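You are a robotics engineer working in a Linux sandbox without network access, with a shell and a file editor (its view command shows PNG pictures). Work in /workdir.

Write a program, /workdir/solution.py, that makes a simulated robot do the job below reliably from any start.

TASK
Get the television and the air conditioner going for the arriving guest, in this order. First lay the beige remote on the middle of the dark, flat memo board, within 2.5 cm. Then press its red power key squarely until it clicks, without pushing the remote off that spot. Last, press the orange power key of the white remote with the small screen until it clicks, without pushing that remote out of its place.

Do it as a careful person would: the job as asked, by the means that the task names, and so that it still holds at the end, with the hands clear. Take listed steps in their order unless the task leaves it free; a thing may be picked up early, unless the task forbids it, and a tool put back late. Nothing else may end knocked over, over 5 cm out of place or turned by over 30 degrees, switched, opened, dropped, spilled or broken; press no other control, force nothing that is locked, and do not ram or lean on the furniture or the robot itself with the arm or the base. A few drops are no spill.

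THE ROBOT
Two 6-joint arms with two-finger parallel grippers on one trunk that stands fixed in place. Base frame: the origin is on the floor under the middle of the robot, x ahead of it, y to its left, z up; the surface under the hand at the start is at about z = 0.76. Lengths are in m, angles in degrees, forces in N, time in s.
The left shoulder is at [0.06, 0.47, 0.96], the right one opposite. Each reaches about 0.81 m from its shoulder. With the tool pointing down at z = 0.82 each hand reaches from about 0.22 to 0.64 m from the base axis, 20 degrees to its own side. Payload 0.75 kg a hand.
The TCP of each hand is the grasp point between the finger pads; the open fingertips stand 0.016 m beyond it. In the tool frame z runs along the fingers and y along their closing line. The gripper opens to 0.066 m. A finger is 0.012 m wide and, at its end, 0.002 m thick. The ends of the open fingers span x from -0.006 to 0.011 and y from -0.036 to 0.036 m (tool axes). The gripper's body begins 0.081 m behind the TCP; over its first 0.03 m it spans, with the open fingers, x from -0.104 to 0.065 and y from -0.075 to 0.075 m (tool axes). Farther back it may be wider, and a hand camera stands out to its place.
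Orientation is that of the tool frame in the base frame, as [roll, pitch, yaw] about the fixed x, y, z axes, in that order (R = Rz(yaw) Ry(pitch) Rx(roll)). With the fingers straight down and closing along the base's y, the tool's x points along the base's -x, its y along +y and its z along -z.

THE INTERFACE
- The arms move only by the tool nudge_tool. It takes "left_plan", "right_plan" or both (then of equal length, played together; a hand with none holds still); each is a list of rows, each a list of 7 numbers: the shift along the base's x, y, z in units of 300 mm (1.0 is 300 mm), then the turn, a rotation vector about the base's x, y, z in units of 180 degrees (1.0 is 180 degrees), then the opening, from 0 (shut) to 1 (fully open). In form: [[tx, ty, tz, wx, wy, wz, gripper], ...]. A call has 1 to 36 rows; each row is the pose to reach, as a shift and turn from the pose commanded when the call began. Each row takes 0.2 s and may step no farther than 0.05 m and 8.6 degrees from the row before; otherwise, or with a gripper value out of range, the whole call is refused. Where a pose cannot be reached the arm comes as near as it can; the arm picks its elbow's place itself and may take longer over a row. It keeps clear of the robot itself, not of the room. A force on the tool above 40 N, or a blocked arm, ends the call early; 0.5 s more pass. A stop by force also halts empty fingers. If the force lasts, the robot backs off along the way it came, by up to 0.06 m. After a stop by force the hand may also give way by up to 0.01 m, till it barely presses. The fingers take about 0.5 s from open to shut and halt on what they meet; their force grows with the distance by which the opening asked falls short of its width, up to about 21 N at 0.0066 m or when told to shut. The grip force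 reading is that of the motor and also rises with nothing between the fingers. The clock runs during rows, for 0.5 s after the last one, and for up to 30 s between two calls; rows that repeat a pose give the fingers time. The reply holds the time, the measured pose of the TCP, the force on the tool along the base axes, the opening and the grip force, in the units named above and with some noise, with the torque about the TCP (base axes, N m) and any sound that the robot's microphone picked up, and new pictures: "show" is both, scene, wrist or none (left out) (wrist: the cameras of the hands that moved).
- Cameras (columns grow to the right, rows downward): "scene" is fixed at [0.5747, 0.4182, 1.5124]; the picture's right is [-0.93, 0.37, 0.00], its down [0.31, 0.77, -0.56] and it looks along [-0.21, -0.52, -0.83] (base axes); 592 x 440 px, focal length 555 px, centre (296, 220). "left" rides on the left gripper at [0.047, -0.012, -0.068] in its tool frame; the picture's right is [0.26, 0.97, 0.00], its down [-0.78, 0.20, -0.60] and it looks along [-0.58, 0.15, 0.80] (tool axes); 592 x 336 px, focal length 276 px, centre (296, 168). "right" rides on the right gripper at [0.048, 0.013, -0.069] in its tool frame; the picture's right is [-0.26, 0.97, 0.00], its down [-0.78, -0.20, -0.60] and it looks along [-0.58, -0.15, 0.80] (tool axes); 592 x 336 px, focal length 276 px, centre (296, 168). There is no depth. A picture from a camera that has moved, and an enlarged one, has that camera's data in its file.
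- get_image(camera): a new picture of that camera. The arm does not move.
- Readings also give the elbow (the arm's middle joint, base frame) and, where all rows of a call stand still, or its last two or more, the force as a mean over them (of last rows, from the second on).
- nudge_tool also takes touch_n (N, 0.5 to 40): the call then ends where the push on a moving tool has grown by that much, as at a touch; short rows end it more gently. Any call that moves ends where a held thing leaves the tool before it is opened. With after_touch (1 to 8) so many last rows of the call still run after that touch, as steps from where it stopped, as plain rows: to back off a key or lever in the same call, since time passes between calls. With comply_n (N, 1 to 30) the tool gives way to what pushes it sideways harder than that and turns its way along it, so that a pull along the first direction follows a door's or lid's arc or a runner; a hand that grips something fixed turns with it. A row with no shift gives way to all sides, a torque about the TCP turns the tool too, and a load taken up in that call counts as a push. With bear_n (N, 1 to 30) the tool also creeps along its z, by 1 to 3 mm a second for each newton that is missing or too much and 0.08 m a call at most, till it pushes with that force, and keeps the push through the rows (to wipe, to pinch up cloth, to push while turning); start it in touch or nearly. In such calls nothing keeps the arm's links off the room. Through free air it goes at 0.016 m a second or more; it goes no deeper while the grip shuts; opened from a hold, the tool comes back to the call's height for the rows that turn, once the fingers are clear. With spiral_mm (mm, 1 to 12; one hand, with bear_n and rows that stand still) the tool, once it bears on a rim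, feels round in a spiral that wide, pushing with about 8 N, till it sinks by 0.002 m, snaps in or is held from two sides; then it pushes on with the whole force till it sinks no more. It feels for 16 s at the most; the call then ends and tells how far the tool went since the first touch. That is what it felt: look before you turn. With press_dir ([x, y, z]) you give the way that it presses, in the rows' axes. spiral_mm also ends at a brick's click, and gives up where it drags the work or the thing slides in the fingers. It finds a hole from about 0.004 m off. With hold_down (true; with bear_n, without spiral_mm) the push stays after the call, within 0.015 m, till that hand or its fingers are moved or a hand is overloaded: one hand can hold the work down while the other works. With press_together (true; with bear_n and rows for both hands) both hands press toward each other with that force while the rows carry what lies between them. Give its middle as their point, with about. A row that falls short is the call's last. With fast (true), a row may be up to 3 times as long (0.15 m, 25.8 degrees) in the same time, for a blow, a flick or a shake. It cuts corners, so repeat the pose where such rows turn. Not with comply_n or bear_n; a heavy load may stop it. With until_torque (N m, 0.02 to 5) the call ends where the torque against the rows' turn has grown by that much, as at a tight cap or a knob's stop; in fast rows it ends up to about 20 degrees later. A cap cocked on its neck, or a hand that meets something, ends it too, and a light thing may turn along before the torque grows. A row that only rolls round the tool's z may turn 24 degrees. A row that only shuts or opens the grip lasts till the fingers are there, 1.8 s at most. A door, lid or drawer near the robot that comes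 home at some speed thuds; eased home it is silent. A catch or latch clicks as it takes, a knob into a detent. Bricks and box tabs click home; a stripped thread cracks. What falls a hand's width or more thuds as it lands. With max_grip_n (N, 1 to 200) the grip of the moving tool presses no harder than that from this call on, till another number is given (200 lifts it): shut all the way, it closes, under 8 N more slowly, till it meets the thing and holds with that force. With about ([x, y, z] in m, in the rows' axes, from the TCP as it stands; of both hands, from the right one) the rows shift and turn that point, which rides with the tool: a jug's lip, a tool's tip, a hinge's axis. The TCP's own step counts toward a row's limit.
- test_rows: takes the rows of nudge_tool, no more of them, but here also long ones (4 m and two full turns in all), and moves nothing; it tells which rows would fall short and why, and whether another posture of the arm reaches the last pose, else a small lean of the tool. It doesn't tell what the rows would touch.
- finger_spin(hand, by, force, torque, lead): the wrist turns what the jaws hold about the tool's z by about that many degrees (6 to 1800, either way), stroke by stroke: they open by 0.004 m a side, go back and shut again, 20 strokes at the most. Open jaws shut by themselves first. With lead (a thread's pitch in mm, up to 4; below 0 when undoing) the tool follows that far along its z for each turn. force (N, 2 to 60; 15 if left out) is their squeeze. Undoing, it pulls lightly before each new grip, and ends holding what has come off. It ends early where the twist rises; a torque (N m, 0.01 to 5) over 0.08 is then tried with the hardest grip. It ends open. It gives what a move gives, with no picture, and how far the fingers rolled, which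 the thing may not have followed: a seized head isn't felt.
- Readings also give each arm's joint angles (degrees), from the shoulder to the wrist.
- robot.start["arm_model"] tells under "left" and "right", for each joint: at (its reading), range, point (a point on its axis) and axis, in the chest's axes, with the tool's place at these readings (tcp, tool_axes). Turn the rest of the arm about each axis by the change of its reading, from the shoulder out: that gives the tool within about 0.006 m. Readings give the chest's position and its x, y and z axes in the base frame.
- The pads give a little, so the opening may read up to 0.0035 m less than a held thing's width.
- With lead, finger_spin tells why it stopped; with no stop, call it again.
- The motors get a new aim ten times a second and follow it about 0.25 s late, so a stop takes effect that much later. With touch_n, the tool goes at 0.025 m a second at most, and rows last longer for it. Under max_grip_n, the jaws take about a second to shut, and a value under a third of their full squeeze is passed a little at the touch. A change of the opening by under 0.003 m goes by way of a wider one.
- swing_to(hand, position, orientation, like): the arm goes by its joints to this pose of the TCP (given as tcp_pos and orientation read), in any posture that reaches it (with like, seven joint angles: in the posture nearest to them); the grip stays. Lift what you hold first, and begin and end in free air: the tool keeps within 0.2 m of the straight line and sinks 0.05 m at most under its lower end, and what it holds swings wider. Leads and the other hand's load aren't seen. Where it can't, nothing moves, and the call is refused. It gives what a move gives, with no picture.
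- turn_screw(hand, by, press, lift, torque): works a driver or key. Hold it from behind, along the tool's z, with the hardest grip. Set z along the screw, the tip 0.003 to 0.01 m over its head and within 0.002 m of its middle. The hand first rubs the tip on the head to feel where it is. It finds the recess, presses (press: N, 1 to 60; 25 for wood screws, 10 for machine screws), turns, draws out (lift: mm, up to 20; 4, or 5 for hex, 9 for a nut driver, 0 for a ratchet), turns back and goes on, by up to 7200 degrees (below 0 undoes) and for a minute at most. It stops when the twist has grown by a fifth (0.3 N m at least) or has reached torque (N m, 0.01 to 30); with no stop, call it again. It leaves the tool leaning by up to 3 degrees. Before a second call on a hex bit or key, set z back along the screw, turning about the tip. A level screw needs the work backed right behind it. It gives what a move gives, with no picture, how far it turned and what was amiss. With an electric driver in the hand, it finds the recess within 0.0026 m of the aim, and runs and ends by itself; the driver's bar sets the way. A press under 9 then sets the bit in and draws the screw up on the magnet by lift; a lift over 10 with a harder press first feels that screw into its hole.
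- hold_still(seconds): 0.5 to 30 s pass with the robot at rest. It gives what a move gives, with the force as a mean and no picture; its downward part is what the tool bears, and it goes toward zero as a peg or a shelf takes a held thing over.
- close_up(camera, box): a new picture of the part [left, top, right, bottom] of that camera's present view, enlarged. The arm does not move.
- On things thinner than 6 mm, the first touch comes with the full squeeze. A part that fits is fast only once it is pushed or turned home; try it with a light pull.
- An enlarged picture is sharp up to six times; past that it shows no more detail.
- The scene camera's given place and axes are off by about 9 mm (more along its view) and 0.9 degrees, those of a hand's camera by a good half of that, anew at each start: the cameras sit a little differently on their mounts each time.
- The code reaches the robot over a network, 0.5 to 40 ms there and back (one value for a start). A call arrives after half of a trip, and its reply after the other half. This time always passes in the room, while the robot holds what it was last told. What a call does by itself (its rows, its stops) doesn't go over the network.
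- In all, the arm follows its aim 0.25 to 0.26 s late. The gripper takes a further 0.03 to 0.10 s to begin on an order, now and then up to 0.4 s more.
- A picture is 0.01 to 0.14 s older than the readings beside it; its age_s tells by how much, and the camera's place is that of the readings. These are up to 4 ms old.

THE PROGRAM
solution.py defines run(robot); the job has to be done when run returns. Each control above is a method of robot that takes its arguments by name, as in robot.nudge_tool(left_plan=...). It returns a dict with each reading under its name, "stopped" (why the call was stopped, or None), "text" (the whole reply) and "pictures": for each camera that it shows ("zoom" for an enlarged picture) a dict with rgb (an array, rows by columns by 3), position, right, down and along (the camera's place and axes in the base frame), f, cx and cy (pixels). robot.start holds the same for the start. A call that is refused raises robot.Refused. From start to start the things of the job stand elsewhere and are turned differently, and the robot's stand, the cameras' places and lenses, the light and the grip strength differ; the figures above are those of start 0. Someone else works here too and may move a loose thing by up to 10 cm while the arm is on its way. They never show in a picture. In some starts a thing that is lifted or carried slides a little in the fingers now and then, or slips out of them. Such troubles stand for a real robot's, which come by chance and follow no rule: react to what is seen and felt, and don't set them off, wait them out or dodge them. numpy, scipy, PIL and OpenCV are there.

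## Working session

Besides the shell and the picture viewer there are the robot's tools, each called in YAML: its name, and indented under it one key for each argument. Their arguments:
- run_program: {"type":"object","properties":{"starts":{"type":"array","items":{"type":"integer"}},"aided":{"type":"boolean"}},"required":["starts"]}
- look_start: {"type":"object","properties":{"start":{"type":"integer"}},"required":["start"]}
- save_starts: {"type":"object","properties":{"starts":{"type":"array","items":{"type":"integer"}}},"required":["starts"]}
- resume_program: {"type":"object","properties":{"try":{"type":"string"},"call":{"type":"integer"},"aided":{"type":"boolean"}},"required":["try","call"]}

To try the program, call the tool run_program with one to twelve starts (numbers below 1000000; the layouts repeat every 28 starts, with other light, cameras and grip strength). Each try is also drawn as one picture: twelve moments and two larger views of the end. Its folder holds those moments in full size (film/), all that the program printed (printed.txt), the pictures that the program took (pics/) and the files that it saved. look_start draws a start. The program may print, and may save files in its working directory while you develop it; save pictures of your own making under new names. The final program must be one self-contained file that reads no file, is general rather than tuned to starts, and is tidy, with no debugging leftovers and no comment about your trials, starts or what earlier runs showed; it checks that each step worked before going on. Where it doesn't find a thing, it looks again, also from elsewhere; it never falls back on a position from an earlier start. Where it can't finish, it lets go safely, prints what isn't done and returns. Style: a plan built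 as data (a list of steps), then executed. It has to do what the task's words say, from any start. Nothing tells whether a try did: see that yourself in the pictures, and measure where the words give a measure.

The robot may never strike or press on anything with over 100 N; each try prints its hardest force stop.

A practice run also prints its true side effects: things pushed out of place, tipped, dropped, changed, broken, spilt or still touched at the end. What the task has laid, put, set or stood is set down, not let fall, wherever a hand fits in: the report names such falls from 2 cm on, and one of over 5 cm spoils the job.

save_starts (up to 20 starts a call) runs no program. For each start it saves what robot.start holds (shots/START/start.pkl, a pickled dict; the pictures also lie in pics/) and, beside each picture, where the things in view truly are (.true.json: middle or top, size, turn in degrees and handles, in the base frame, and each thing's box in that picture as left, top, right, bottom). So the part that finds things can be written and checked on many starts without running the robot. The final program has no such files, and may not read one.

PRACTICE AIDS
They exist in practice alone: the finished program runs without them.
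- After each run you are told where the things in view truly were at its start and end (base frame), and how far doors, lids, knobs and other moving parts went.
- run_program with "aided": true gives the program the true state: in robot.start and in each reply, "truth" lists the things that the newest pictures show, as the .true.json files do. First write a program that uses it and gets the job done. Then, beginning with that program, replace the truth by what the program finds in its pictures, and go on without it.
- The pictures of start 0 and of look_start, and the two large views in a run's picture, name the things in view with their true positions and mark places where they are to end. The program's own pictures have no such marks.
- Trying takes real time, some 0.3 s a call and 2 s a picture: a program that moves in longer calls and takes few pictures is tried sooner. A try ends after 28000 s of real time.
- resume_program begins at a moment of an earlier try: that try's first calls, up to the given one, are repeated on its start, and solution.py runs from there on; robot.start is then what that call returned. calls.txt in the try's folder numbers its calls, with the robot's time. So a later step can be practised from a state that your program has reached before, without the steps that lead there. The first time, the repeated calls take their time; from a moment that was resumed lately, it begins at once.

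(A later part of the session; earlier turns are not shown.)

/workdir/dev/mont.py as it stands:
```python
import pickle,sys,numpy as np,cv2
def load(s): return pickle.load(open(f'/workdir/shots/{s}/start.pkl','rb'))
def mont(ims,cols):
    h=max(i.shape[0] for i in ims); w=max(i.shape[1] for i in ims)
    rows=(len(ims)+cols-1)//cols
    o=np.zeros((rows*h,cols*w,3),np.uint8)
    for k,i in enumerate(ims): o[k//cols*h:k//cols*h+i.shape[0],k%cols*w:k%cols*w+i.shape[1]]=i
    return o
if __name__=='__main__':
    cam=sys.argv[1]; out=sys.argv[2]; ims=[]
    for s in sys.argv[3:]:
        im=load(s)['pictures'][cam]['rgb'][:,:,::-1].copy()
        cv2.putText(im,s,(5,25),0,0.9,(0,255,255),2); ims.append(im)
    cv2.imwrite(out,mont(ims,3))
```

View /workdir/dev/m1.png

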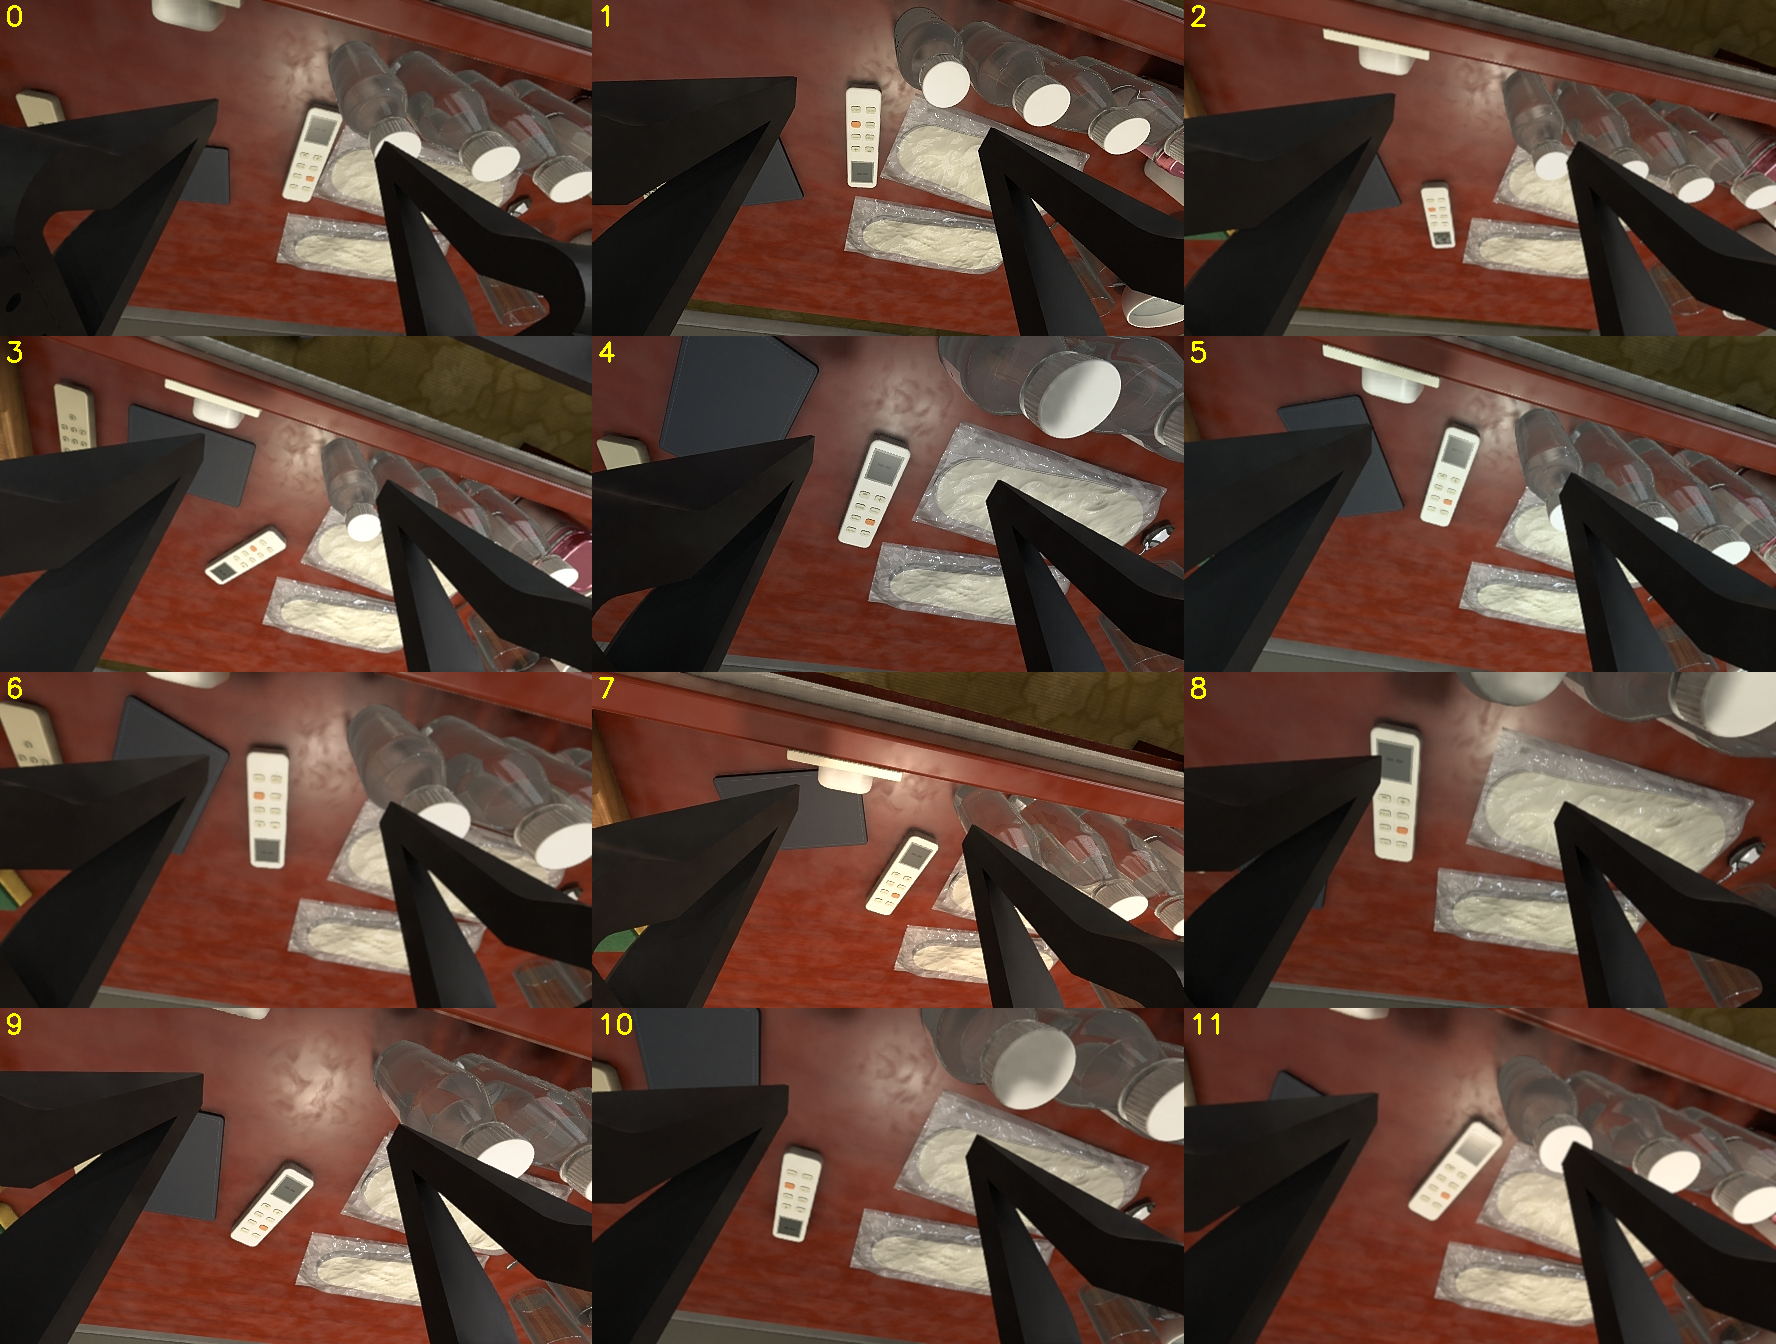

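View /workdir/dev/m2.png

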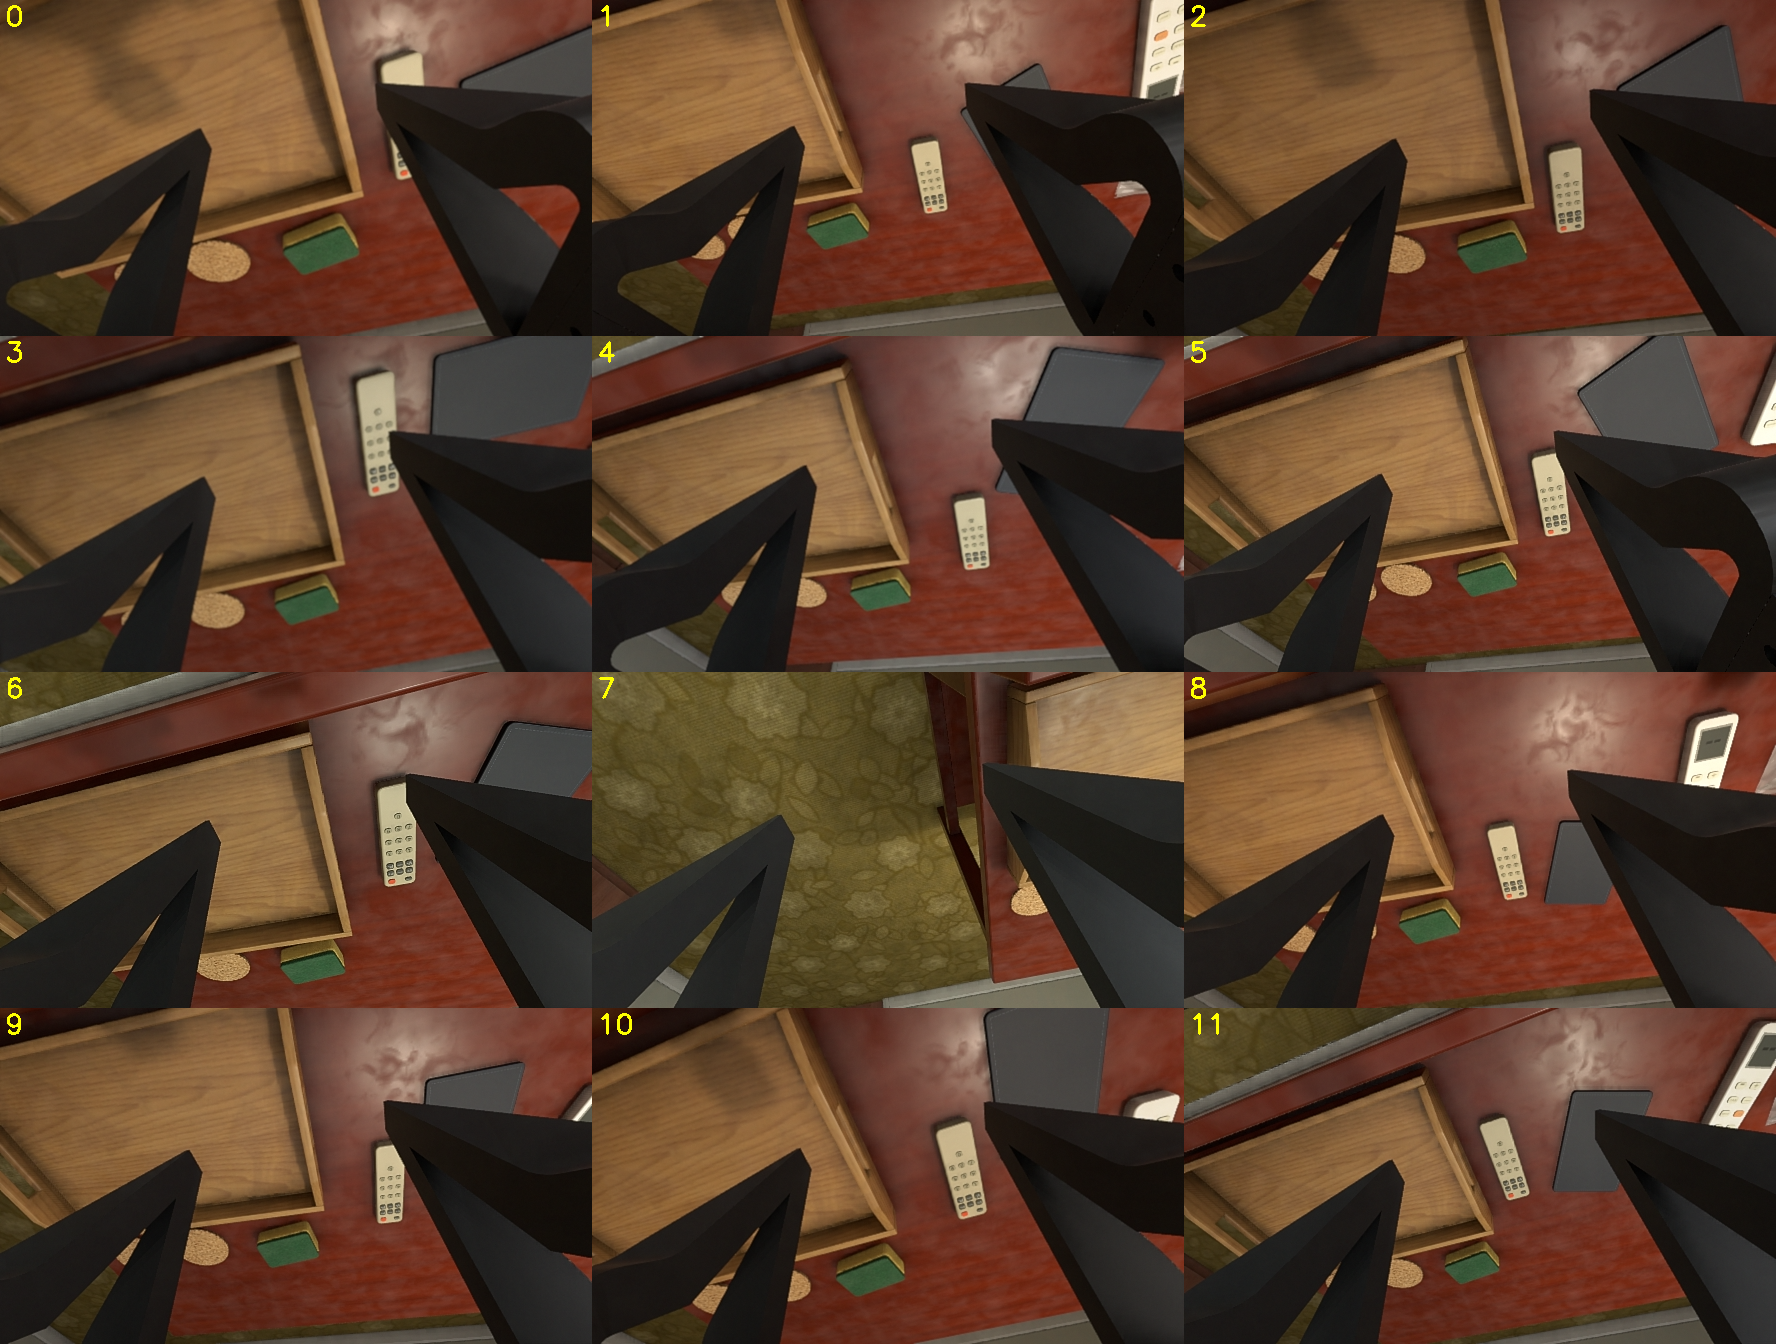

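save_starts:
  starts: [14,15,16,17,18,19,20,21,22,23,24,25,26,27,28,29,30,31,32,33]

```text
shots/14: start.pkl, pics/000_scene.true.json, pics/000_right.true.json, pics/000_left.true.json
shots/15: start.pkl, pics/000_scene.true.json, pics/000_right.true.json, pics/000_left.true.json
shots/16: start.pkl, pics/000_scene.true.json, pics/000_right.true.json, pics/000_left.true.json
shots/17: start.pkl, pics/000_scene.true.json, pics/000_right.true.json, pics/000_left.true.json
shots/18: start.pkl, pics/000_scene.true.json, pics/000_right.true.json, pics/000_left.true.json
shots/19: start.pkl, pics/000_scene.true.json, pics/000_right.true.json, pics/000_left.true.json
shots/20: start.pkl, pics/000_scene.true.json, pics/000_right.true.json, pics/000_left.true.json
shots/21: start.pkl, pics/000_scene.true.json, pics/000_right.true.json, pics/000_left.true.json
shots/22: start.pkl, pics/000_scene.true.json, pics/000_right.true.json, pics/000_left.true.json
shots/23: start.pkl, pics/000_scene.true.json, pics/000_right.true.json, pics/000_left.true.json
shots/24: start.pkl, pics/000_scene.true.json, pics/000_right.true.json, pics/000_left.true.json
shots/25: start.pkl, pics/000_scene.true.json, pics/000_right.true.json, pics/000_left.true.json
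shots/26: start.pkl, pics/000_scene.true.json, pics/000_right.true.json, pics/000_left.true.json
shots/27: start.pkl, pics/000_scene.true.json, pics/000_right.true.json, pics/000_left.true.json
shots/28: start.pkl, pics/000_scene.true.json, pics/000_right.true.json, pics/000_left.true.json
shots/29: start.pkl, pics/000_scene.true.json, pics/000_right.true.json, pics/000_left.true.json
shots/30: start.pkl, pics/000_scene.true.json, pics/000_right.true.json, pics/000_left.true.json
shots/31: start.pkl, pics/000_scene.true.json, pics/000_right.true.json, pics/000_left.true.json
shots/32: start.pkl, pics/000_scene.true.json, pics/000_right.true.json, pics/000_left.true.json
shots/33: start.pkl, pics/000_scene.true.json, pics/000_right.true.json, pics/000_left.true.json
```

```bash
cd /workdir; cat > dev/tab.py <<'E'
import json,glob,pickle,sys,numpy as np
def truth(s):
    T={}
    for c in ['left','right','scene']:
        for t in json.load(open(f'/workdir/shots/{s}/pics/000_{c}.true.json'))['things']:
            if t['name']=='water bottle': T.setdefault('bottles',set()).add(tuple(t['centre'][:2]))
            T[t['name']]=t
    return T
if __name__=='__main__':
  for s in range(34):
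    T=truth(s)
    d=pickle.load(open(f'shots/{s}/start.pkl','rb'))
    R=np.array(d['arm_model']['right']['point'][1][:2]);L=np.array(d['arm_model']['left']['point'][1][:2])
    g=lambda n:np.array(T[n]['centre'][:2]) if n in T else np.array([np.nan]*2)
    n=np.linalg.norm
    tv,b,k=g('TV remote'),g('memo board'),g('air conditioner power key')
    print(s,'tv',tv,T['TV remote']['yaw'],'R%.3f'%n(tv-R),'| b',b,(T['memo board']['yaw']+90)%180,'R%.3f L%.3f'%(n(b-R),n(b-L)),'| k',k,T['air conditioner remote']['yaw'],'L%.3f'%n(k-L),'| bot',min(T['bottles'],key=lambda p:p[1]),T['TV remote']['foot_top_z'][0],R,np.round(d['right_tcp_pos'],2),np.round(d['left_tcp_pos'],2))
E
python3 dev/tab.py
```

```text
0 tv [ 0.542 -0.139] 90.0 R0.585 | b [0.561 0.012] 96.0 R0.695 L0.679 | k [0.513 0.213] 89.0 L0.521 | bot (0.35, 0.22) 0.76 [ 0.06 -0.47] [ 0.42 -0.24  0.96] [0.32 0.15 1.01]
1 tv [ 0.627 -0.203] 90.0 R0.627 | b [ 0.578 -0.064] 24.0 R0.658 L0.744 | k [0.473 0.075] -78.0 L0.571 | bot (0.35, 0.12) 0.76 [ 0.06 -0.47] [ 0.38 -0.23  1.03] [0.35 0.08 1.04]
2 tv [ 0.614 -0.207] 90.0 R0.613 | b [ 0.54  -0.062] 22.0 R0.630 L0.717 | k [0.585 0.075] -76.0 L0.657 | bot (0.35, 0.17) 0.76 [ 0.06 -0.47] [ 0.4  -0.27  0.99] [0.28 0.09 1.05]
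3 tv [ 0.442 -0.185] 90.0 R0.477 | b [ 0.424 -0.035] 89.0 R0.567 L0.623 | k [0.543 0.091] -125.0 L0.614 | bot (0.35, 0.17) 0.76 [ 0.06 -0.47] [ 0.35 -0.28  1.  ] [0.28 0.08 1.06]
4 tv [ 0.595 -0.106] 90.0 R0.647 | b [0.462 0.011] 159.0 R0.627 L0.610 | k [0.563 0.174] 84.0 L0.584 | bot (0.35, 0.22) 0.76 [ 0.06 -0.47] [ 0.32 -0.14  1.  ] [0.39 0.16 0.98]
5 tv [ 0.6   -0.193] 90.0 R0.607 | b [ 0.516 -0.063] 24.0 R0.611 L0.701 | k [0.53  0.083] 85.0 L0.609 | bot (0.4, 0.17) 0.76 [ 0.06 -0.47] [ 0.39 -0.24  1.03] [0.34 0.09 1.03]
6 tv [ 0.523 -0.131] 90.0 R0.574 | b [ 0.515 -0.003] 160.0 R0.652 L0.656 | k [0.489 0.115] -82.0 L0.557 | bot (0.4, 0.22) 0.76 [ 0.06 -0.47] [ 0.36 -0.21  0.97] [0.39 0.15 0.98]
7 tv [ 0.606 -0.095] 90.0 R0.662 | b [0.466 0.052] 106.0 R0.661 L0.583 | k [0.573 0.207] 76.0 L0.576 | bot (0.4, 0.27) 0.76 [ 0.06 -0.47] [ 0.33 -0.71  1.02] [0.33 0.13 1.  ]
8 tv [ 0.598 -0.217] 90.0 R0.595 | b [ 0.636 -0.098] 167.0 R0.686 L0.809 | k [0.544 0.055] 90.0 L0.638 | bot (0.35, 0.12) 0.76 [ 0.06 -0.47] [ 0.36 -0.21  1.03] [0.4  0.12 0.96]
9 tv [ 0.597 -0.104] 90.0 R0.650 | b [ 0.532 -0.004] 1.0 R0.663 L0.669 | k [0.599 0.123] 69.0 L0.641 | bot (0.35, 0.22) 0.76 [ 0.06 -0.47] [ 0.37 -0.2   1.04] [0.34 0.11 0.99]
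10 tv [ 0.562 -0.103] 90.0 R0.622 | b [0.48  0.002] 0.0 R0.632 L0.629 | k [0.582 0.099] -93.0 L0.640 | bot (0.35, 0.22) 0.76 [ 0.06 -0.47] [ 0.39 -0.15  0.98] [0.38 0.17 0.97]
11 tv [ 0.487 -0.198] 90.0 R0.506 | b [ 0.512 -0.061] 161.0 R0.610 L0.697 | k [0.514 0.123] 70.0 L0.571 | bot (0.35, 0.17) 0.76 [ 0.06 -0.47] [ 0.31 -0.18  1.07] [0.34 0.11 1.01]
12 tv [ 0.409 -0.186] 90.0 R0.450 | b [ 0.527 -0.039] 16.0 R0.635 L0.691 | k [0.512 0.139] 109.0 L0.560 | bot (0.35, 0.17) 0.76 [ 0.06 -0.47] [ 0.31 -0.16  1.06] [0.29 0.05 1.06]
13 tv [ 0.566 -0.132] 90.0 R0.609 | b [0.52 0.  ] 0.0 R0.658 L0.658 | k [0.55  0.132] 35.0 L0.595 | bot (0.35, 0.22) 0.76 [ 0.06 -0.47] [ 0.37 -0.2   1.01] [0.38 0.17 0.98]
14 tv [ 0.624 -0.155] 90.0 R0.646 | b [0.432 0.006] 24.0 R0.604 L0.595 | k [0.615 0.14 ] -161.0 L0.646 | bot (0.35, 0.22) 0.76 [ 0.06 -0.47] [ 0.39 -0.25  1.03] [0.33 0.13 1.02]
15 tv [ 0.402 -0.05 ] 90.0 R0.542 | b [0.509 0.089] 41.0 R0.717 L0.589 | k [0.491 0.249] -80.0 L0.484 | bot (0.35, 0.32) 0.76 [ 0.06 -0.47] [ 0.27 -0.09  1.06] [0.37 0.2  1.04]
16 tv [ 0.579 -0.153] 90.0 R0.608 | b [ 0.428 -0.001] 17.0 R0.596 L0.598 | k [0.656 0.138] 121.0 L0.682 | bot (0.35, 0.22) 0.76 [ 0.06 -0.47] [ 0.37 -0.19  1.  ] [0.32 0.15 1.05]
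17 tv [ 0.517 -0.195] 90.0 R0.533 | b [ 0.44  -0.048] 31.0 R0.568 L0.642 | k [0.596 0.044] -151.0 L0.685 | bot (0.35, 0.17) 0.76 [ 0.06 -0.47] [ 0.31 -0.17  1.06] [0.34 0.08 1.02]
18 tv [ 0.49 -0.1 ] 90.0 R0.567 | b [0.52  0.017] 173.0 R0.670 L0.646 | k [0.53  0.209] 97.0 L0.538 | bot (0.35, 0.22) 0.76 [ 0.06 -0.47] [ 0.38 -0.17  0.96] [0.32 0.15 1.01]
19 tv [ 0.448 -0.185] 90.0 R0.481 | b [ 0.596 -0.059] 9.0 R0.675 L0.753 | k [0.536 0.081] 95.0 L0.615 | bot (0.35, 0.17) 0.76 [ 0.06 -0.47] [ 0.41 -0.32  1.05] [0.35 0.08 1.03]
20 tv [ 0.612 -0.141] 90.0 R0.643 | b [0.432 0.014] 171.0 R0.610 L0.588 | k [0.605 0.128] 173.0 L0.643 | bot (0.35, 0.22) 0.76 [ 0.06 -0.47] [ 0.37 -0.2   0.99] [0.27 0.1  1.06]
21 tv [ 0.582 -0.163] 90.0 R0.606 | b [ 0.53  -0.018] 9.0 R0.652 L0.678 | k [0.567 0.12 ] -30.0 L0.616 | bot (0.4, 0.22) 0.76 [ 0.06 -0.47] [ 0.36 -0.22  1.  ] [0.33 0.12 1.04]
22 tv [ 0.619 -0.129] 90.0 R0.655 | b [ 0.504 -0.04 ] 1.0 R0.618 L0.676 | k [0.432 0.167] 170.0 L0.480 | bot (0.35, 0.22) 0.76 [ 0.06 -0.47] [ 0.35 -0.22  1.01] [0.4  0.13 0.96]
23 tv [ 0.539 -0.173] 90.0 R0.564 | b [0.511 0.007] 91.0 R0.656 L0.646 | k [0.455 0.153] -100.0 L0.506 | bot (0.35, 0.22) 0.76 [ 0.06 -0.47] [ 0.36 -0.22  1.06] [0.34 0.11 0.98]
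24 tv [ 0.579 -0.064] 90.0 R0.659 | b [0.391 0.106] 109.0 R0.664 L0.492 | k [0.616 0.229] 82.0 L0.606 | bot (0.35, 0.32) 0.76 [ 0.06 -0.47] [ 0.27 -0.11  1.06] [0.35 0.23 0.97]
25 tv [ 0.464 -0.074] 90.0 R0.566 | b [0.464 0.049] 12.0 R0.658 L0.583 | k [0.521 0.218] 101.0 L0.525 | bot (0.35, 0.27) 0.76 [ 0.06 -0.47] [ 0.4  -0.13  0.97] [0.37 0.2  1.02]
26 tv [ 0.62  -0.154] 90.0 R0.643 | b [ 0.533 -0.006] 18.0 R0.663 L0.671 | k [0.394 0.13 ] -89.0 L0.477 | bot (0.4, 0.22) 0.76 [ 0.06 -0.47] [ 0.39 -0.25  1.03] [0.34 0.1  1.  ]
27 tv [ 0.412 -0.11 ] 90.0 R0.503 | b [ 0.594 -0.087] 57.0 R0.657 L0.772 | k [0.601 0.157] 101.0 L0.625 | bot (0.35, 0.22) 0.76 [ 0.06 -0.47] [ 0.32 -0.14  1.02] [0.32 0.15 1.02]
28 tv [ 0.542 -0.139] 90.0 R0.585 | b [0.561 0.012] 96.0 R0.695 L0.679 | k [0.513 0.213] 89.0 L0.521 | bot (0.35, 0.22) 0.76 [ 0.06 -0.47] [ 0.32 -0.16  1.05] [0.37 0.19 1.  ]
29 tv [ 0.627 -0.203] 90.0 R0.627 | b [ 0.578 -0.064] 24.0 R0.658 L0.744 | k [0.473 0.075] -78.0 L0.571 | bot (0.35, 0.12) 0.76 [ 0.06 -0.47] [ 0.4  -0.31  0.97] [0.34 0.08 1.  ]
30 tv [ 0.614 -0.207] 90.0 R0.613 | b [ 0.54  -0.062] 22.0 R0.630 L0.717 | k [0.585 0.075] -76.0 L0.657 | bot (0.35, 0.17) 0.76 [ 0.06 -0.47] [ 0.36 -0.21  1.03] [0.35 0.07 1.04]
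31 tv [ 0.442 -0.185] 90.0 R0.477 | b [ 0.424 -0.035] 89.0 R0.567 L0.623 | k [0.543 0.091] -125.0 L0.614 | bot (0.35, 0.17) 0.76 [ 0.06 -0.47] [ 0.42 -0.3   1.  ] [0.34 0.09 1.02]
32 tv [ 0.595 -0.106] 90.0 R0.647 | b [0.462 0.011] 159.0 R0.627 L0.610 | k [0.563 0.174] 84.0 L0.584 | bot (0.35, 0.22) 0.76 [ 0.06 -0.47] [ 0.32 -0.16  1.03] [0.38 0.18 1.  ]
33 tv [ 0.6   -0.193] 90.0 R0.607 | b [ 0.516 -0.063] 24.0 R0.611 L0.701 | k [0.53  0.083] 85.0 L0.609 | bot (0.4, 0.17) 0.76 [ 0.06 -0.47] [ 0.43 -0.24  0.98] [0.35 0.05 0.98]
```

```bash
cd /workdir; python3 dev/mont.py scene dev/m1.png 14 15 16 17 20 22 24 26 27
cat > solution.py <<'E'
import pickle, numpy as np
from scipy.spatial.transform import Rotation as Rot
LOG=[]
def run(robot):
    def call(name,**k):
        r=getattr(robot,name)(**k); LOG.append((name,k,dict(r))); return r
    try:
        st=robot.start; LOG.append(('start',{},dict(st)))
        T={t['name']:t for t in st['truth']} if isinstance(st['truth'],list) else st['truth']
        print(type(st['truth']), list(T))
        for n in ['TV remote','air conditioner remote']:
            p=st['pictures']['scene']; d=np.array(T[n]['centre'])-p['position']
            u=p['cx']+p['f']*(d@p['right'])/(d@p['along']); v=p['cy']+p['f']*(d@p['down'])/(d@p['along'])
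            r=call('close_up',camera='scene',box=[int(u-66),int(v-49),int(u+66),int(v+49)])
            print(r['text']); print({k:(v if k!='rgb' else v.shape) for k,v in r['pictures']['zoom'].items()})
        cur=[st]
        def go(hand,pos,R,grip,show='none',hold=0,**k):
            s=cur[0]
            p0=np.array(s[hand+'_tcp_pos']); R0=Rot.from_euler('xyz',s[hand+'_orientation'],degrees=True)
            dp=np.array(pos)-p0; w=(R*R0.inv()).as_rotvec()
            n=int(max(1,np.ceil(np.linalg.norm(dp)/0.03),np.ceil(np.degrees(np.linalg.norm(w))/6)))
            rows=[list(dp*(i+1)/n/0.3)+list(w*(i+1)/n/np.pi)+[grip] for i in range(n)]
            rows+=[rows[-1]]*hold
            r=call('nudge_tool',**{hand+'_plan':rows},show=show,**k); cur[0]=r
            e=np.array(r[hand+'_tcp_pos'])-pos
            print('go',np.round(pos,4),'err mm',np.round(e*1000,1),'rot',np.round(np.degrees((Rot.from_euler('xyz',r[hand+'_orientation'],degrees=True)*R.inv()).as_rotvec()),1),'F',r[hand+'_wrist_force'],r['stopped'],r['clock'])
            return r
        down=Rot.from_euler('xyz',[180,0,180],degrees=True)
        c=np.array(T['TV remote']['centre'])
        r=go('right',c+[-0.03,0,0.12],down,1)
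        r=go('right',c+[-0.03,0,0.12],down,1,show='both'); print(r['text'])
        call('close_up',camera='right',box=[150,60,446,228])
        r=go('right',c+[-0.01,0,0.05],down,1)
        r=go('right',c+[-0.01,0,0.05],down,1,show='both')
        call('close_up',camera='right',box=[150,60,446,228])
        r=go('right',c+[-0.01,0,0.05],down,0,show='both',hold=3)
        call('close_up',camera='right',box=[246,90,346,146])
        call('close_up',camera='right',box=[200,40,400,240])
        p=st['pictures']['scene']; d=np.array(r['right_tcp_pos'])-p['position']
        u=p['cx']+p['f']*(d@p['right'])/(d@p['along']); v=p['cy']+p['f']*(d@p['down'])/(d@p['along'])
        call('close_up',camera='scene',box=[int(u-50),int(v-37),int(u+50),int(v+37)])
        call('close_up',camera='scene',box=[int(u-150),int(max(0,v-170)),int(u+150),int(v+53)])
        for dz in [0.001,0.002,0.003,0.005]:
            for ax in range(3):
                t=np.array(cur[0]['right_tcp_pos']); t[ax]+=dz
                go('right',t,down,0)
        r=call('test_rows',right_plan=[[0.1*i,0,0,0,0,0,0] for i in range(1,6)]); print(r)
    finally:
        pickle.dump(LOG,open('log.pkl','wb'))
E
```

```text
(no output)
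```

View /workdir/dev/m1.png

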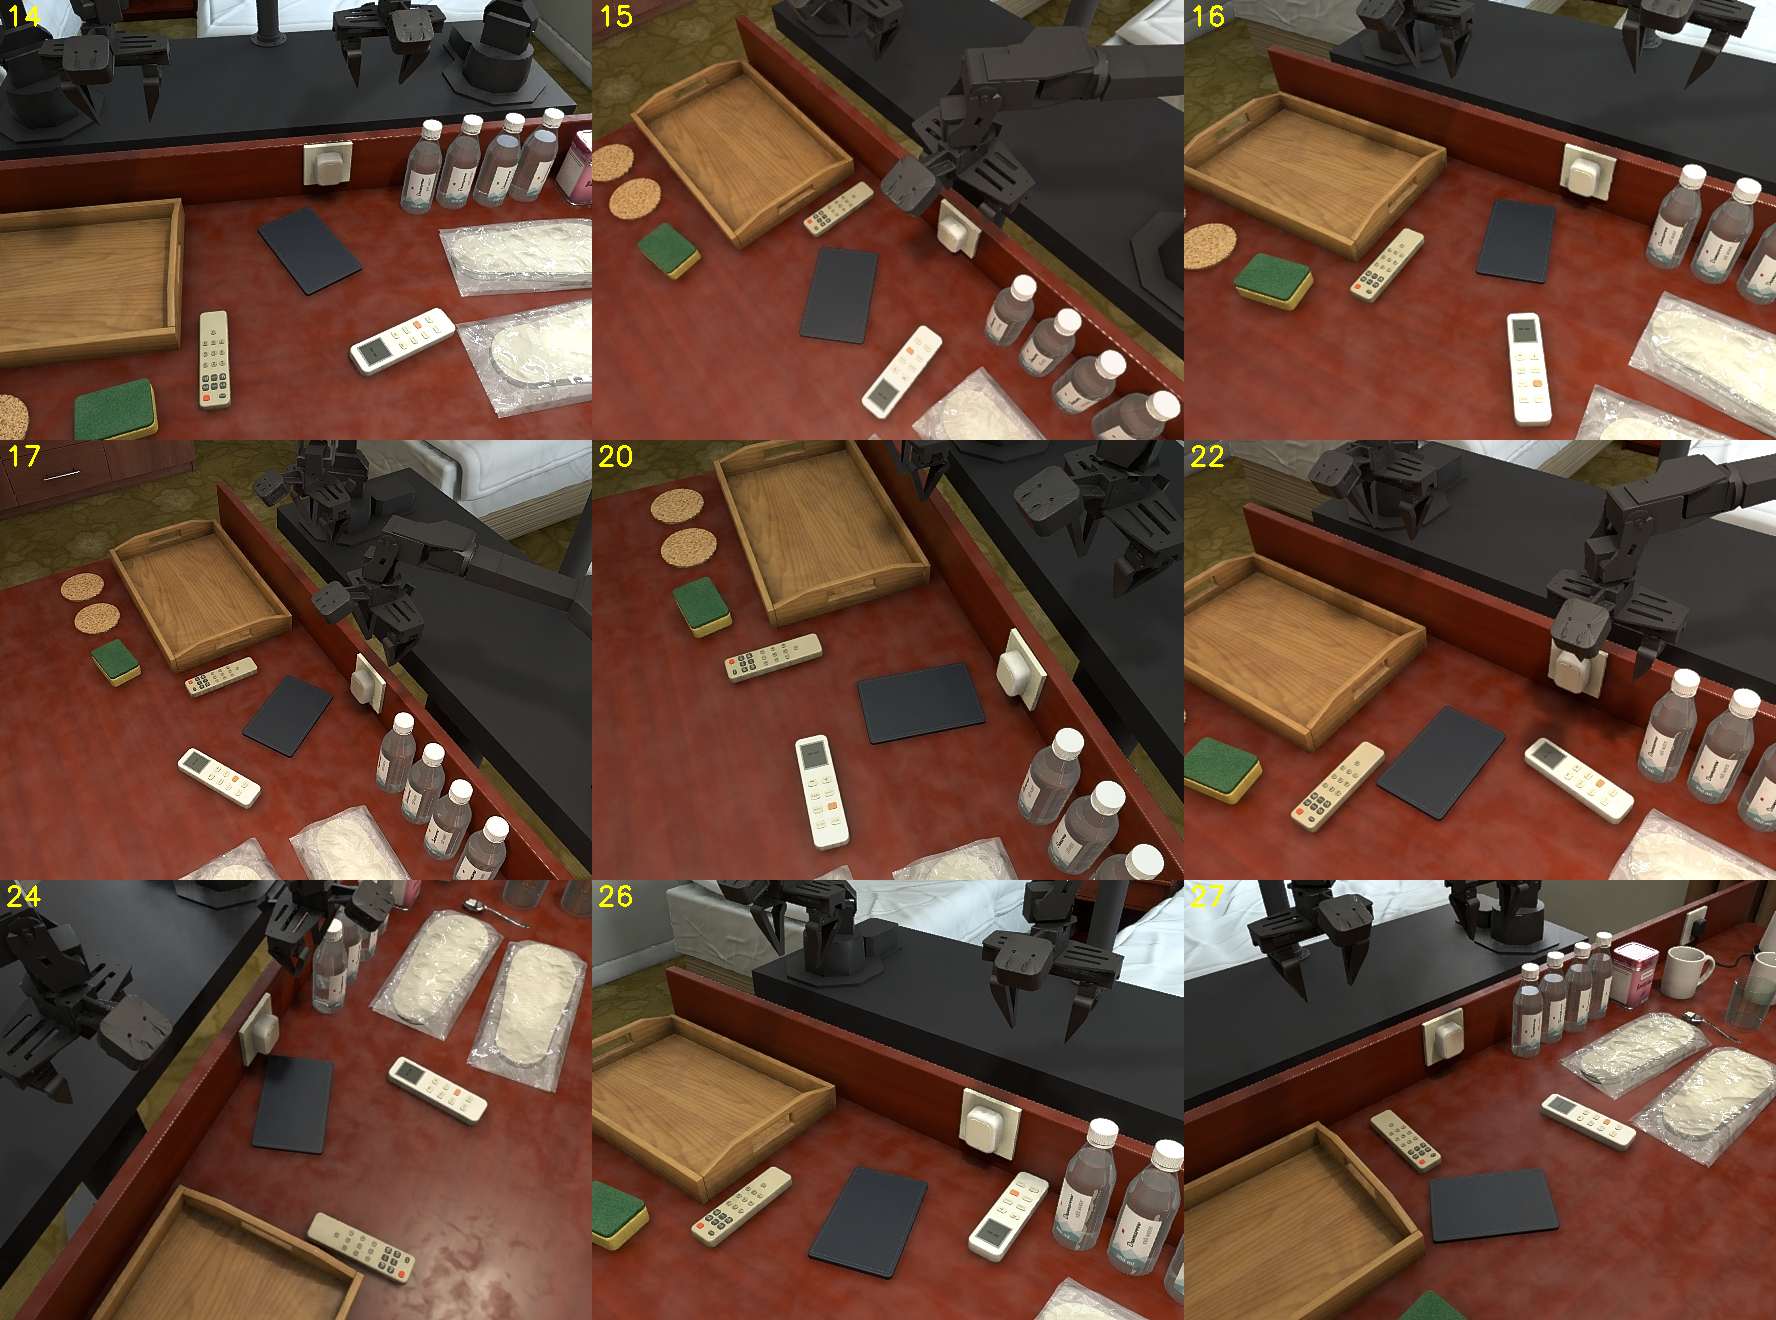

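run_program:
  starts: [0]
  aided: true

```text
start 0: the program ran to its end; ended at 16 s after 26 calls; force stops 0; side effects: none; picture: runs/003_start0/film.png
truly, at the start (base frame, m): TV remote middle [0.542, -0.139, 0.768], turned 90.0 degrees; memo board middle [0.561, 0.012, 0.764], turned -174.0 degrees; TV power key middle [0.605, -0.15, 0.776], slid to -0.0 (shut 0.0, open 0.002); air conditioner power key middle [0.513, 0.213, 0.778], slid to -0.0 (shut 0.0, open 0.002); air conditioner remote middle [0.483, 0.204, 0.769], turned 89.0 degrees; lid middle [0.35, 0.22, 0.931], turned 70.0 degrees; lid middle [0.345, 0.29, 0.931], turned 85.0 degrees; water bottle middle [0.35, 0.22, 0.847], turned 70.0 degrees; night light middle [0.315, 0.06, 0.835], turned 90.0 degrees; water bottle middle [0.345, 0.29, 0.847], turned 85.0 degrees; lid middle [0.35, 0.36, 0.931], turned 100.0 degrees; wooden tray middle [0.46, -0.415, 0.791], turned 90.0 degrees; channel up key middle [0.59, -0.151, 0.776], slid to -0.0 (shut 0.0, open 0.002); water bottle middle [0.35, 0.36, 0.847], turned 100.0 degrees; cooler key middle [0.475, 0.195, 0.778], slid to -0.0 (shut 0.0, open 0.002); warmer key middle [0.475, 0.214, 0.778], slid to -0.0 (shut 0.0, open 0.002)
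truly, at the end (base frame, m): TV remote middle [0.542, -0.139, 0.768], turned 90.0 degrees; memo board middle [0.561, 0.012, 0.764], turned -174.0 degrees; TV power key middle [0.605, -0.15, 0.776], slid to -0.0 (shut 0.0, open 0.002); air conditioner power key middle [0.513, 0.213, 0.778], slid to -0.0 (shut 0.0, open 0.002); air conditioner remote middle [0.483, 0.204, 0.769], turned 89.0 degrees; TV remote key 4 middle [0.54, -0.128, 0.776], slid to -0.0 (shut 0.0, open 0.002); TV remote key 5 middle [0.54, -0.139, 0.776], slid to -0.0 (shut 0.0, open 0.002); TV remote key 1 middle [0.557, -0.128, 0.776], slid to -0.0 (shut 0.0, open 0.002); TV remote key 2 middle [0.557, -0.139, 0.776], slid to -0.0 (shut 0.0, open 0.002); TV remote key 7 middle [0.523, -0.128, 0.776], slid to -0.0 (shut 0.0, open 0.002); TV remote key 6 middle [0.54, -0.151, 0.776], slid to -0.0 (shut 0.0, open 0.002); TV remote key 8 middle [0.523, -0.139, 0.776], slid to -0.0 (shut 0.0, open 0.002); TV remote key 3 middle [0.557, -0.151, 0.776], slid to -0.0 (shut 0.0, open 0.002); TV remote key 9 middle [0.523, -0.151, 0.776], slid to -0.0 (shut 0.0, open 0.002); volume down key middle [0.578, -0.128, 0.776], slid to -0.0 (shut 0.0, open 0.002); last channel key middle [0.578, -0.139, 0.776], slid to -0.0 (shut 0.0, open 0.002)
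truly, parts that move: TV power key slides from 0 (shut) to 2 (open) mm: -0 at the start, -0 to -0 on the way, -0 at the end; air conditioner power key slides from 0 (shut) to 2 (open) mm: -0 at the start, -0 to -0 on the way, -0 at the end; channel up key slides from 0 (shut) to 2 (open) mm: -0 at the start, -0 to -0 on the way, -0 at the end; cooler key slides from 0 (shut) to 2 (open) mm: -0 at the start, -0 to -0 on the way, -0 at the end; warmer key slides from 0 (shut) to 2 (open) mm: -0 at the start, -0 to -0 on the way, -0 at the end; TV remote key 0 slides from 0 (shut) to 2 (open) mm: -0 at the start, -0 to -0 on the way, -0 at the end; TV remote key 9 slides from 0 (shut) to 2 (open) mm: -0 at the start, -0 to -0 on the way, -0 at the end; TV remote key 8 slides from 0 (shut) to 2 (open) mm: -0 at the start, -0 to -0 on the way, -0 at the end
.605, -0.15, 0.778]], 'moves': 'slides', 'axis': [0.0, 0.0, -1.0], 'now': -0.0, 'shut_open': [0.0, 0.002]}, {'name': 'air conditioner power key', 'centre': [0.513, 0.213, 0.778], 'handles': [[0.513, 0.213, 0.78]], 'moves': 'slides', 'axis': [0.0, 0.0, -1.0], 'now': -0.0, 'shut_open': [0.0, 0.002]}, {'name': 'air conditioner remote', 'centre': [0.483, 0.204, 0.769], 'size': [0.043, 0.156, 0.018], 'yaw': 89.0, 'tilt': 0, 'foot_top_z': [0.76, 0.778]}, {'name': 'TV remote key 4', 'centre': [0.54, -0.128, 0.776], 'handles': [[0.54, -0.128, 0.778]], 'moves': 'slides', 'axis': [0.0, 0.0, -1.0], 'now': -0.0, 'shut_open': [0.0, 0.002]}, {'name': 'TV remote key 5', 'centre': [0.54, -0.139, 0.776], 'handles': [[0.54, -0.139, 0.778]], 'moves': 'slides', 'axis': [0.0, 0.0, -1.0], 'now': -0.0, 'shut_open': [0.0, 0.002]}, {'name': 'TV remote key 1', 'centre': [0.557, -0.128, 0.776], 'handles': [[0.557, -0.128, 0.778]], 'moves': 'slides',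 'axis': [0.0, 0.0, -1.0], 'now': -0.0, 'shut_open': [0.0, 0.002]}, {'name': 'TV remote key 2', 'centre': [0.557, -0.139, 0.776], 'handles': [[0.557, -0.139, 0.778]], 'moves': 'slides', 'axis': [0.0, 0.0, -1.0], 'now': -0.0, 'shut_open': [0.0, 0.002]}, {'name': 'TV remote key 7', 'centre': [0.523, -0.128, 0.776], 'handles': [[0.523, -0.128, 0.778]], 'moves': 'slides', 'axis': [0.0, 0.0, -1.0], 'now': -0.0, 'shut_open': [0.0, 0.002]}, {'name': 'TV remote key 6', 'centre': [0.54, -0.151, 0.776], 'handles': [[0.54, -0.151, 0.778]], 'moves': 'slides', 'axis': [0.0, 0.0, -1.0], 'now': -0.0, 'shut_open': [0.0, 0.002]}, {'name': 'TV remote key 8', 'centre': [0.523, -0.139, 0.776], 'handles': [[0.523, -0.139, 0.778]], 'moves': 'slides', 'axis': [0.0, 0.0, -1.0], 'now': -0.0, 'shut_open': [0.0, 0.002]}, {'name': 'TV remote key 3', 'centre': [0.557, -0.151, 0.776], 'handles': [[0.557, -0.151, 0.778]], 'moves': 'slides', 'axis': [0.0, 0.0, -1.0], 'now': -0.0, 'shut_open': [0.0, 0.002]}, {'name': 'TV remote key 9', 'centre': [0.523, -0.151, 0.776], 'handles': [[0.523, -0.151, 0.778]], 'moves': 'slides', 'axis': [0.0, 0.0, -1.0], 'now': -0.0, 'shut_open': [0.0, 0.002]}, {'name': 'volume down key', 'centre': [0.578, -0.128, 0.776], 'handles': [[0.578, -0.128, 0.778]], 'moves': 'slides', 'axis': [0.0, 0.0, -1.0], 'now': -0.0, 'shut_open': [0.0, 0.002]}, {'name': 'last channel key', 'centre': [0.578, -0.139, 0.776], 'handles': [[0.578, -0.139, 0.778]], 'moves': 'slides', 'axis': [0.0, 0.0, -1.0], 'now': -0.0, 'shut_open': [0.0, 0.002]}], 'pictures': {}}
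```

```bash
cd /workdir; ls runs/003_start0 runs/003_start0/pics | tr '\n' ' '; cut -c1-420 runs/003_start0/printed.txt | grep -v '^left_' | head -90
```

```text
runs/003_start0: calls.txt film film.png log.pkl pics printed.txt solution.py  runs/003_start0/pics: 000_left.json 000_left.png 000_right.json 000_right.png 000_scene.json 000_scene.png 001_zoom.json 001_zoom.png 002_zoom.json 002_zoom.png 004_right.json 004_right.png 004_scene.json 004_scene.png 005_zoom.json 005_zoom.png 007_right.json 007_right.png 007_scene.json 007_scene.png 008_zoom.json 008_zoom.png 009_right.json 009_right.png 009_scene.json 009_scene.png 010_zoom.json 010_zoom.png 011_zoom.json 011_zoom.png 012_zoom.json 012_zoom.png 013_zoom.json 013_zoom.png <class 'list'> ['TV remote', 'memo board', 'TV power key', 'air conditioner power key', 'air conditioner remote', 'lid', 'water bottle', 'night light', 'wooden tray', 'channel up key', 'cooler key', 'warmer key']
4.48 times; it has an f, cx and cy of its own
{'position': array([0.5747, 0.4182, 1.5124]), 'right': array([-0.9273,  0.3744,  0.    ]), 'down': array([ 0.3101,  0.7681, -0.5602]), 'along': array([-0.2097, -0.5194, -0.8284]), 'f': 2489.9, 'cx': 784.8, 'cy': 278.3, 'age_s': 0.125, 'rgb': (440, 592, 3)}
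4.48 times; it has an f, cx and cy of its own
{'position': array([0.5747, 0.4182, 1.5124]), 'right': array([-0.9273,  0.3744,  0.    ]), 'down': array([ 0.3101,  0.7681, -0.5602]), 'along': array([-0.2097, -0.5194, -0.8284]), 'f': 2489.9, 'cx': 282.5, 'cy': -524.5, 'age_s': 0.108, 'rgb': (440, 592, 3)}
go [ 0.512 -0.139  0.888] err mm [-0.8 -2.3  0. ] rot [ 0.  -0.1  0.1] F [-20.9, -16.1, -2.2] None 1.9
go [ 0.512 -0.139  0.888] err mm [0.9 0.1 0.1] rot [ 0.  -0.2  0.1] F [-21.6, -16.6, -1.4] None 2.7
clock: 2.7
right_tcp_pos: [0.5129, -0.1389, 0.8881]
right_orientation: [-180.0, 0.2, -179.9]
right_wrist_force: [-21.6, -16.6, -1.4]
right_wrist_torque: [0.19, -0.32, 0.03]
right_gripper_width: 0.066
right_gripper_force: 0.0
right_joint angles: [36.2, 47.8, 0.0, 47.8, -0.1, 84.3, 36.1]
right_elbow: [0.27, -0.3164, 1.1178]
right joints allow a turn about the tool's z of: [130.0, -210.0]
chest position: [0.0001, 0.0, 0.96]
chest axes: [[1.0, 0.0, 0.0], [0.0, 1.0, 0.0], [0.0, 0.0, 1.0]]
go [ 0.532 -0.139  0.818] err mm [-4.3  0.7  0.1] rot [-0.4  0.4  0. ] F [-20.9, -14.2, 1.5] None 3.9
go [ 0.532 -0.139  0.818] err mm [ 0.1  0.4 -0.8] rot [-0.  0.  0.] F [-21.8, -14.1, 2.1] None 4.6
go [ 0.532 -0.139  0.818] err mm [ 2.   0.5 -1.1] rot [ 0.4 -0.3 -0.1] F [3.0, 4.1, 4.0] None 6.4
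go [ 0.535  -0.1385  0.8169] err mm [-0.6 -0.1  1.5] rot [ 0.1 -0.1 -0.1] F [-24.0, -15.8, 0.7] None 7.4
go [ 0.5344 -0.1376  0.8184] err mm [ 0.8 -0.8  0.4] rot [ 0.1 -0.  -0.1] F [-23.9, -16.4, 0.2] None 8.1
go [ 0.5352 -0.1384  0.8198] err mm [ 0.2 -0.3 -0.3] rot [-0.2  0.2 -0.1] F [-23.7, -16.5, 0.9] None 8.9
go [ 0.5374 -0.1387  0.8195] err mm [-0.7  0.9  0.4] rot [-0.1  0.1  0.4] F [-20.7, -14.0, 1.3] None 9.7
go [ 0.5367 -0.1358  0.8199] err mm [ 1.2 -1.4 -0.1] rot [-0. -0.  0.] F [-24.5, -16.9, 0.8] None 10.5
go [ 0.5379 -0.1372  0.8218] err mm [ 0.   0.3 -1. ] rot [-0.1  0.   0. ] F [-25.0, -17.2, 0.2] None 11.2
go [ 0.5409 -0.1369  0.8208] err mm [-1.   1.3  0.6] rot [-0.1  0.   0. ] F [-24.8, -17.2, 0.4] None 12.0
go [ 0.5399 -0.1326  0.8214] err mm [ 0.1 -2.1 -0.1] rot [ 0.2 -0.  -0.1] F [-13.5, -9.2, 2.1] None 12.7
go [ 0.54   -0.1347  0.8243] err mm [ 0.1  0.  -3. ] rot [ 0.2 -0.  -0.1] F [-10.9, -8.0, 0.9] None 13.5
go [ 0.5451 -0.1347  0.8213] err mm [-0.4  1.8  3.2] rot [-0.1 -0.2 -0. ] F [-24.7, -17.4, -0.1] None 14.2
go [ 0.5447 -0.1279  0.8245] err mm [ 1.8 -2.5  0.1] rot [-0.1 -0.2 -0.1] F [-25.6, -18.0, 0.3] None 14.9
go [ 0.5465 -0.1304  0.8296] err mm [-0.3  1.7 -1. ] rot [ 0.1  0.2 -0.1] F [-23.4, -15.8, 0.0] None 15.8
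{'stopped': None, 'text': 'right hand would fall short: row 1, 2, 3, 4, 5 (row 1: joint 2 at its end (1 is at the shoulder); short by 0.021 m and 0.0 degrees; no clear posture reaches the last pose from here)', 'right hand would fall short': 'row 1, 2, 3, 4, 5 (row 1: joint 2 at its end (1 is at the shoulder); short by 0.021 m and 0.0 degrees; no clear posture reaches the last pose from here)', 'truth': [{'name': 'TV
```

```bash
cd /workdir; cat > dev/mm.py <<'E'
import sys,cv2
from mont import mont
cv2.imwrite(sys.argv[1],mont([cv2.imread(f) for f in sys.argv[3:]],int(sys.argv[2])))
E
P=runs/003_start0/pics; python3 dev/mm.py dev/m1.png 3 $P/001_zoom.png $P/002_zoom.png $P/004_right.png $P/007_right.png $P/009_right.png $P/010_zoom.png $P/011_zoom.png $P/012_zoom.png $P/013_zoom.png
```

```text
(no output)
```

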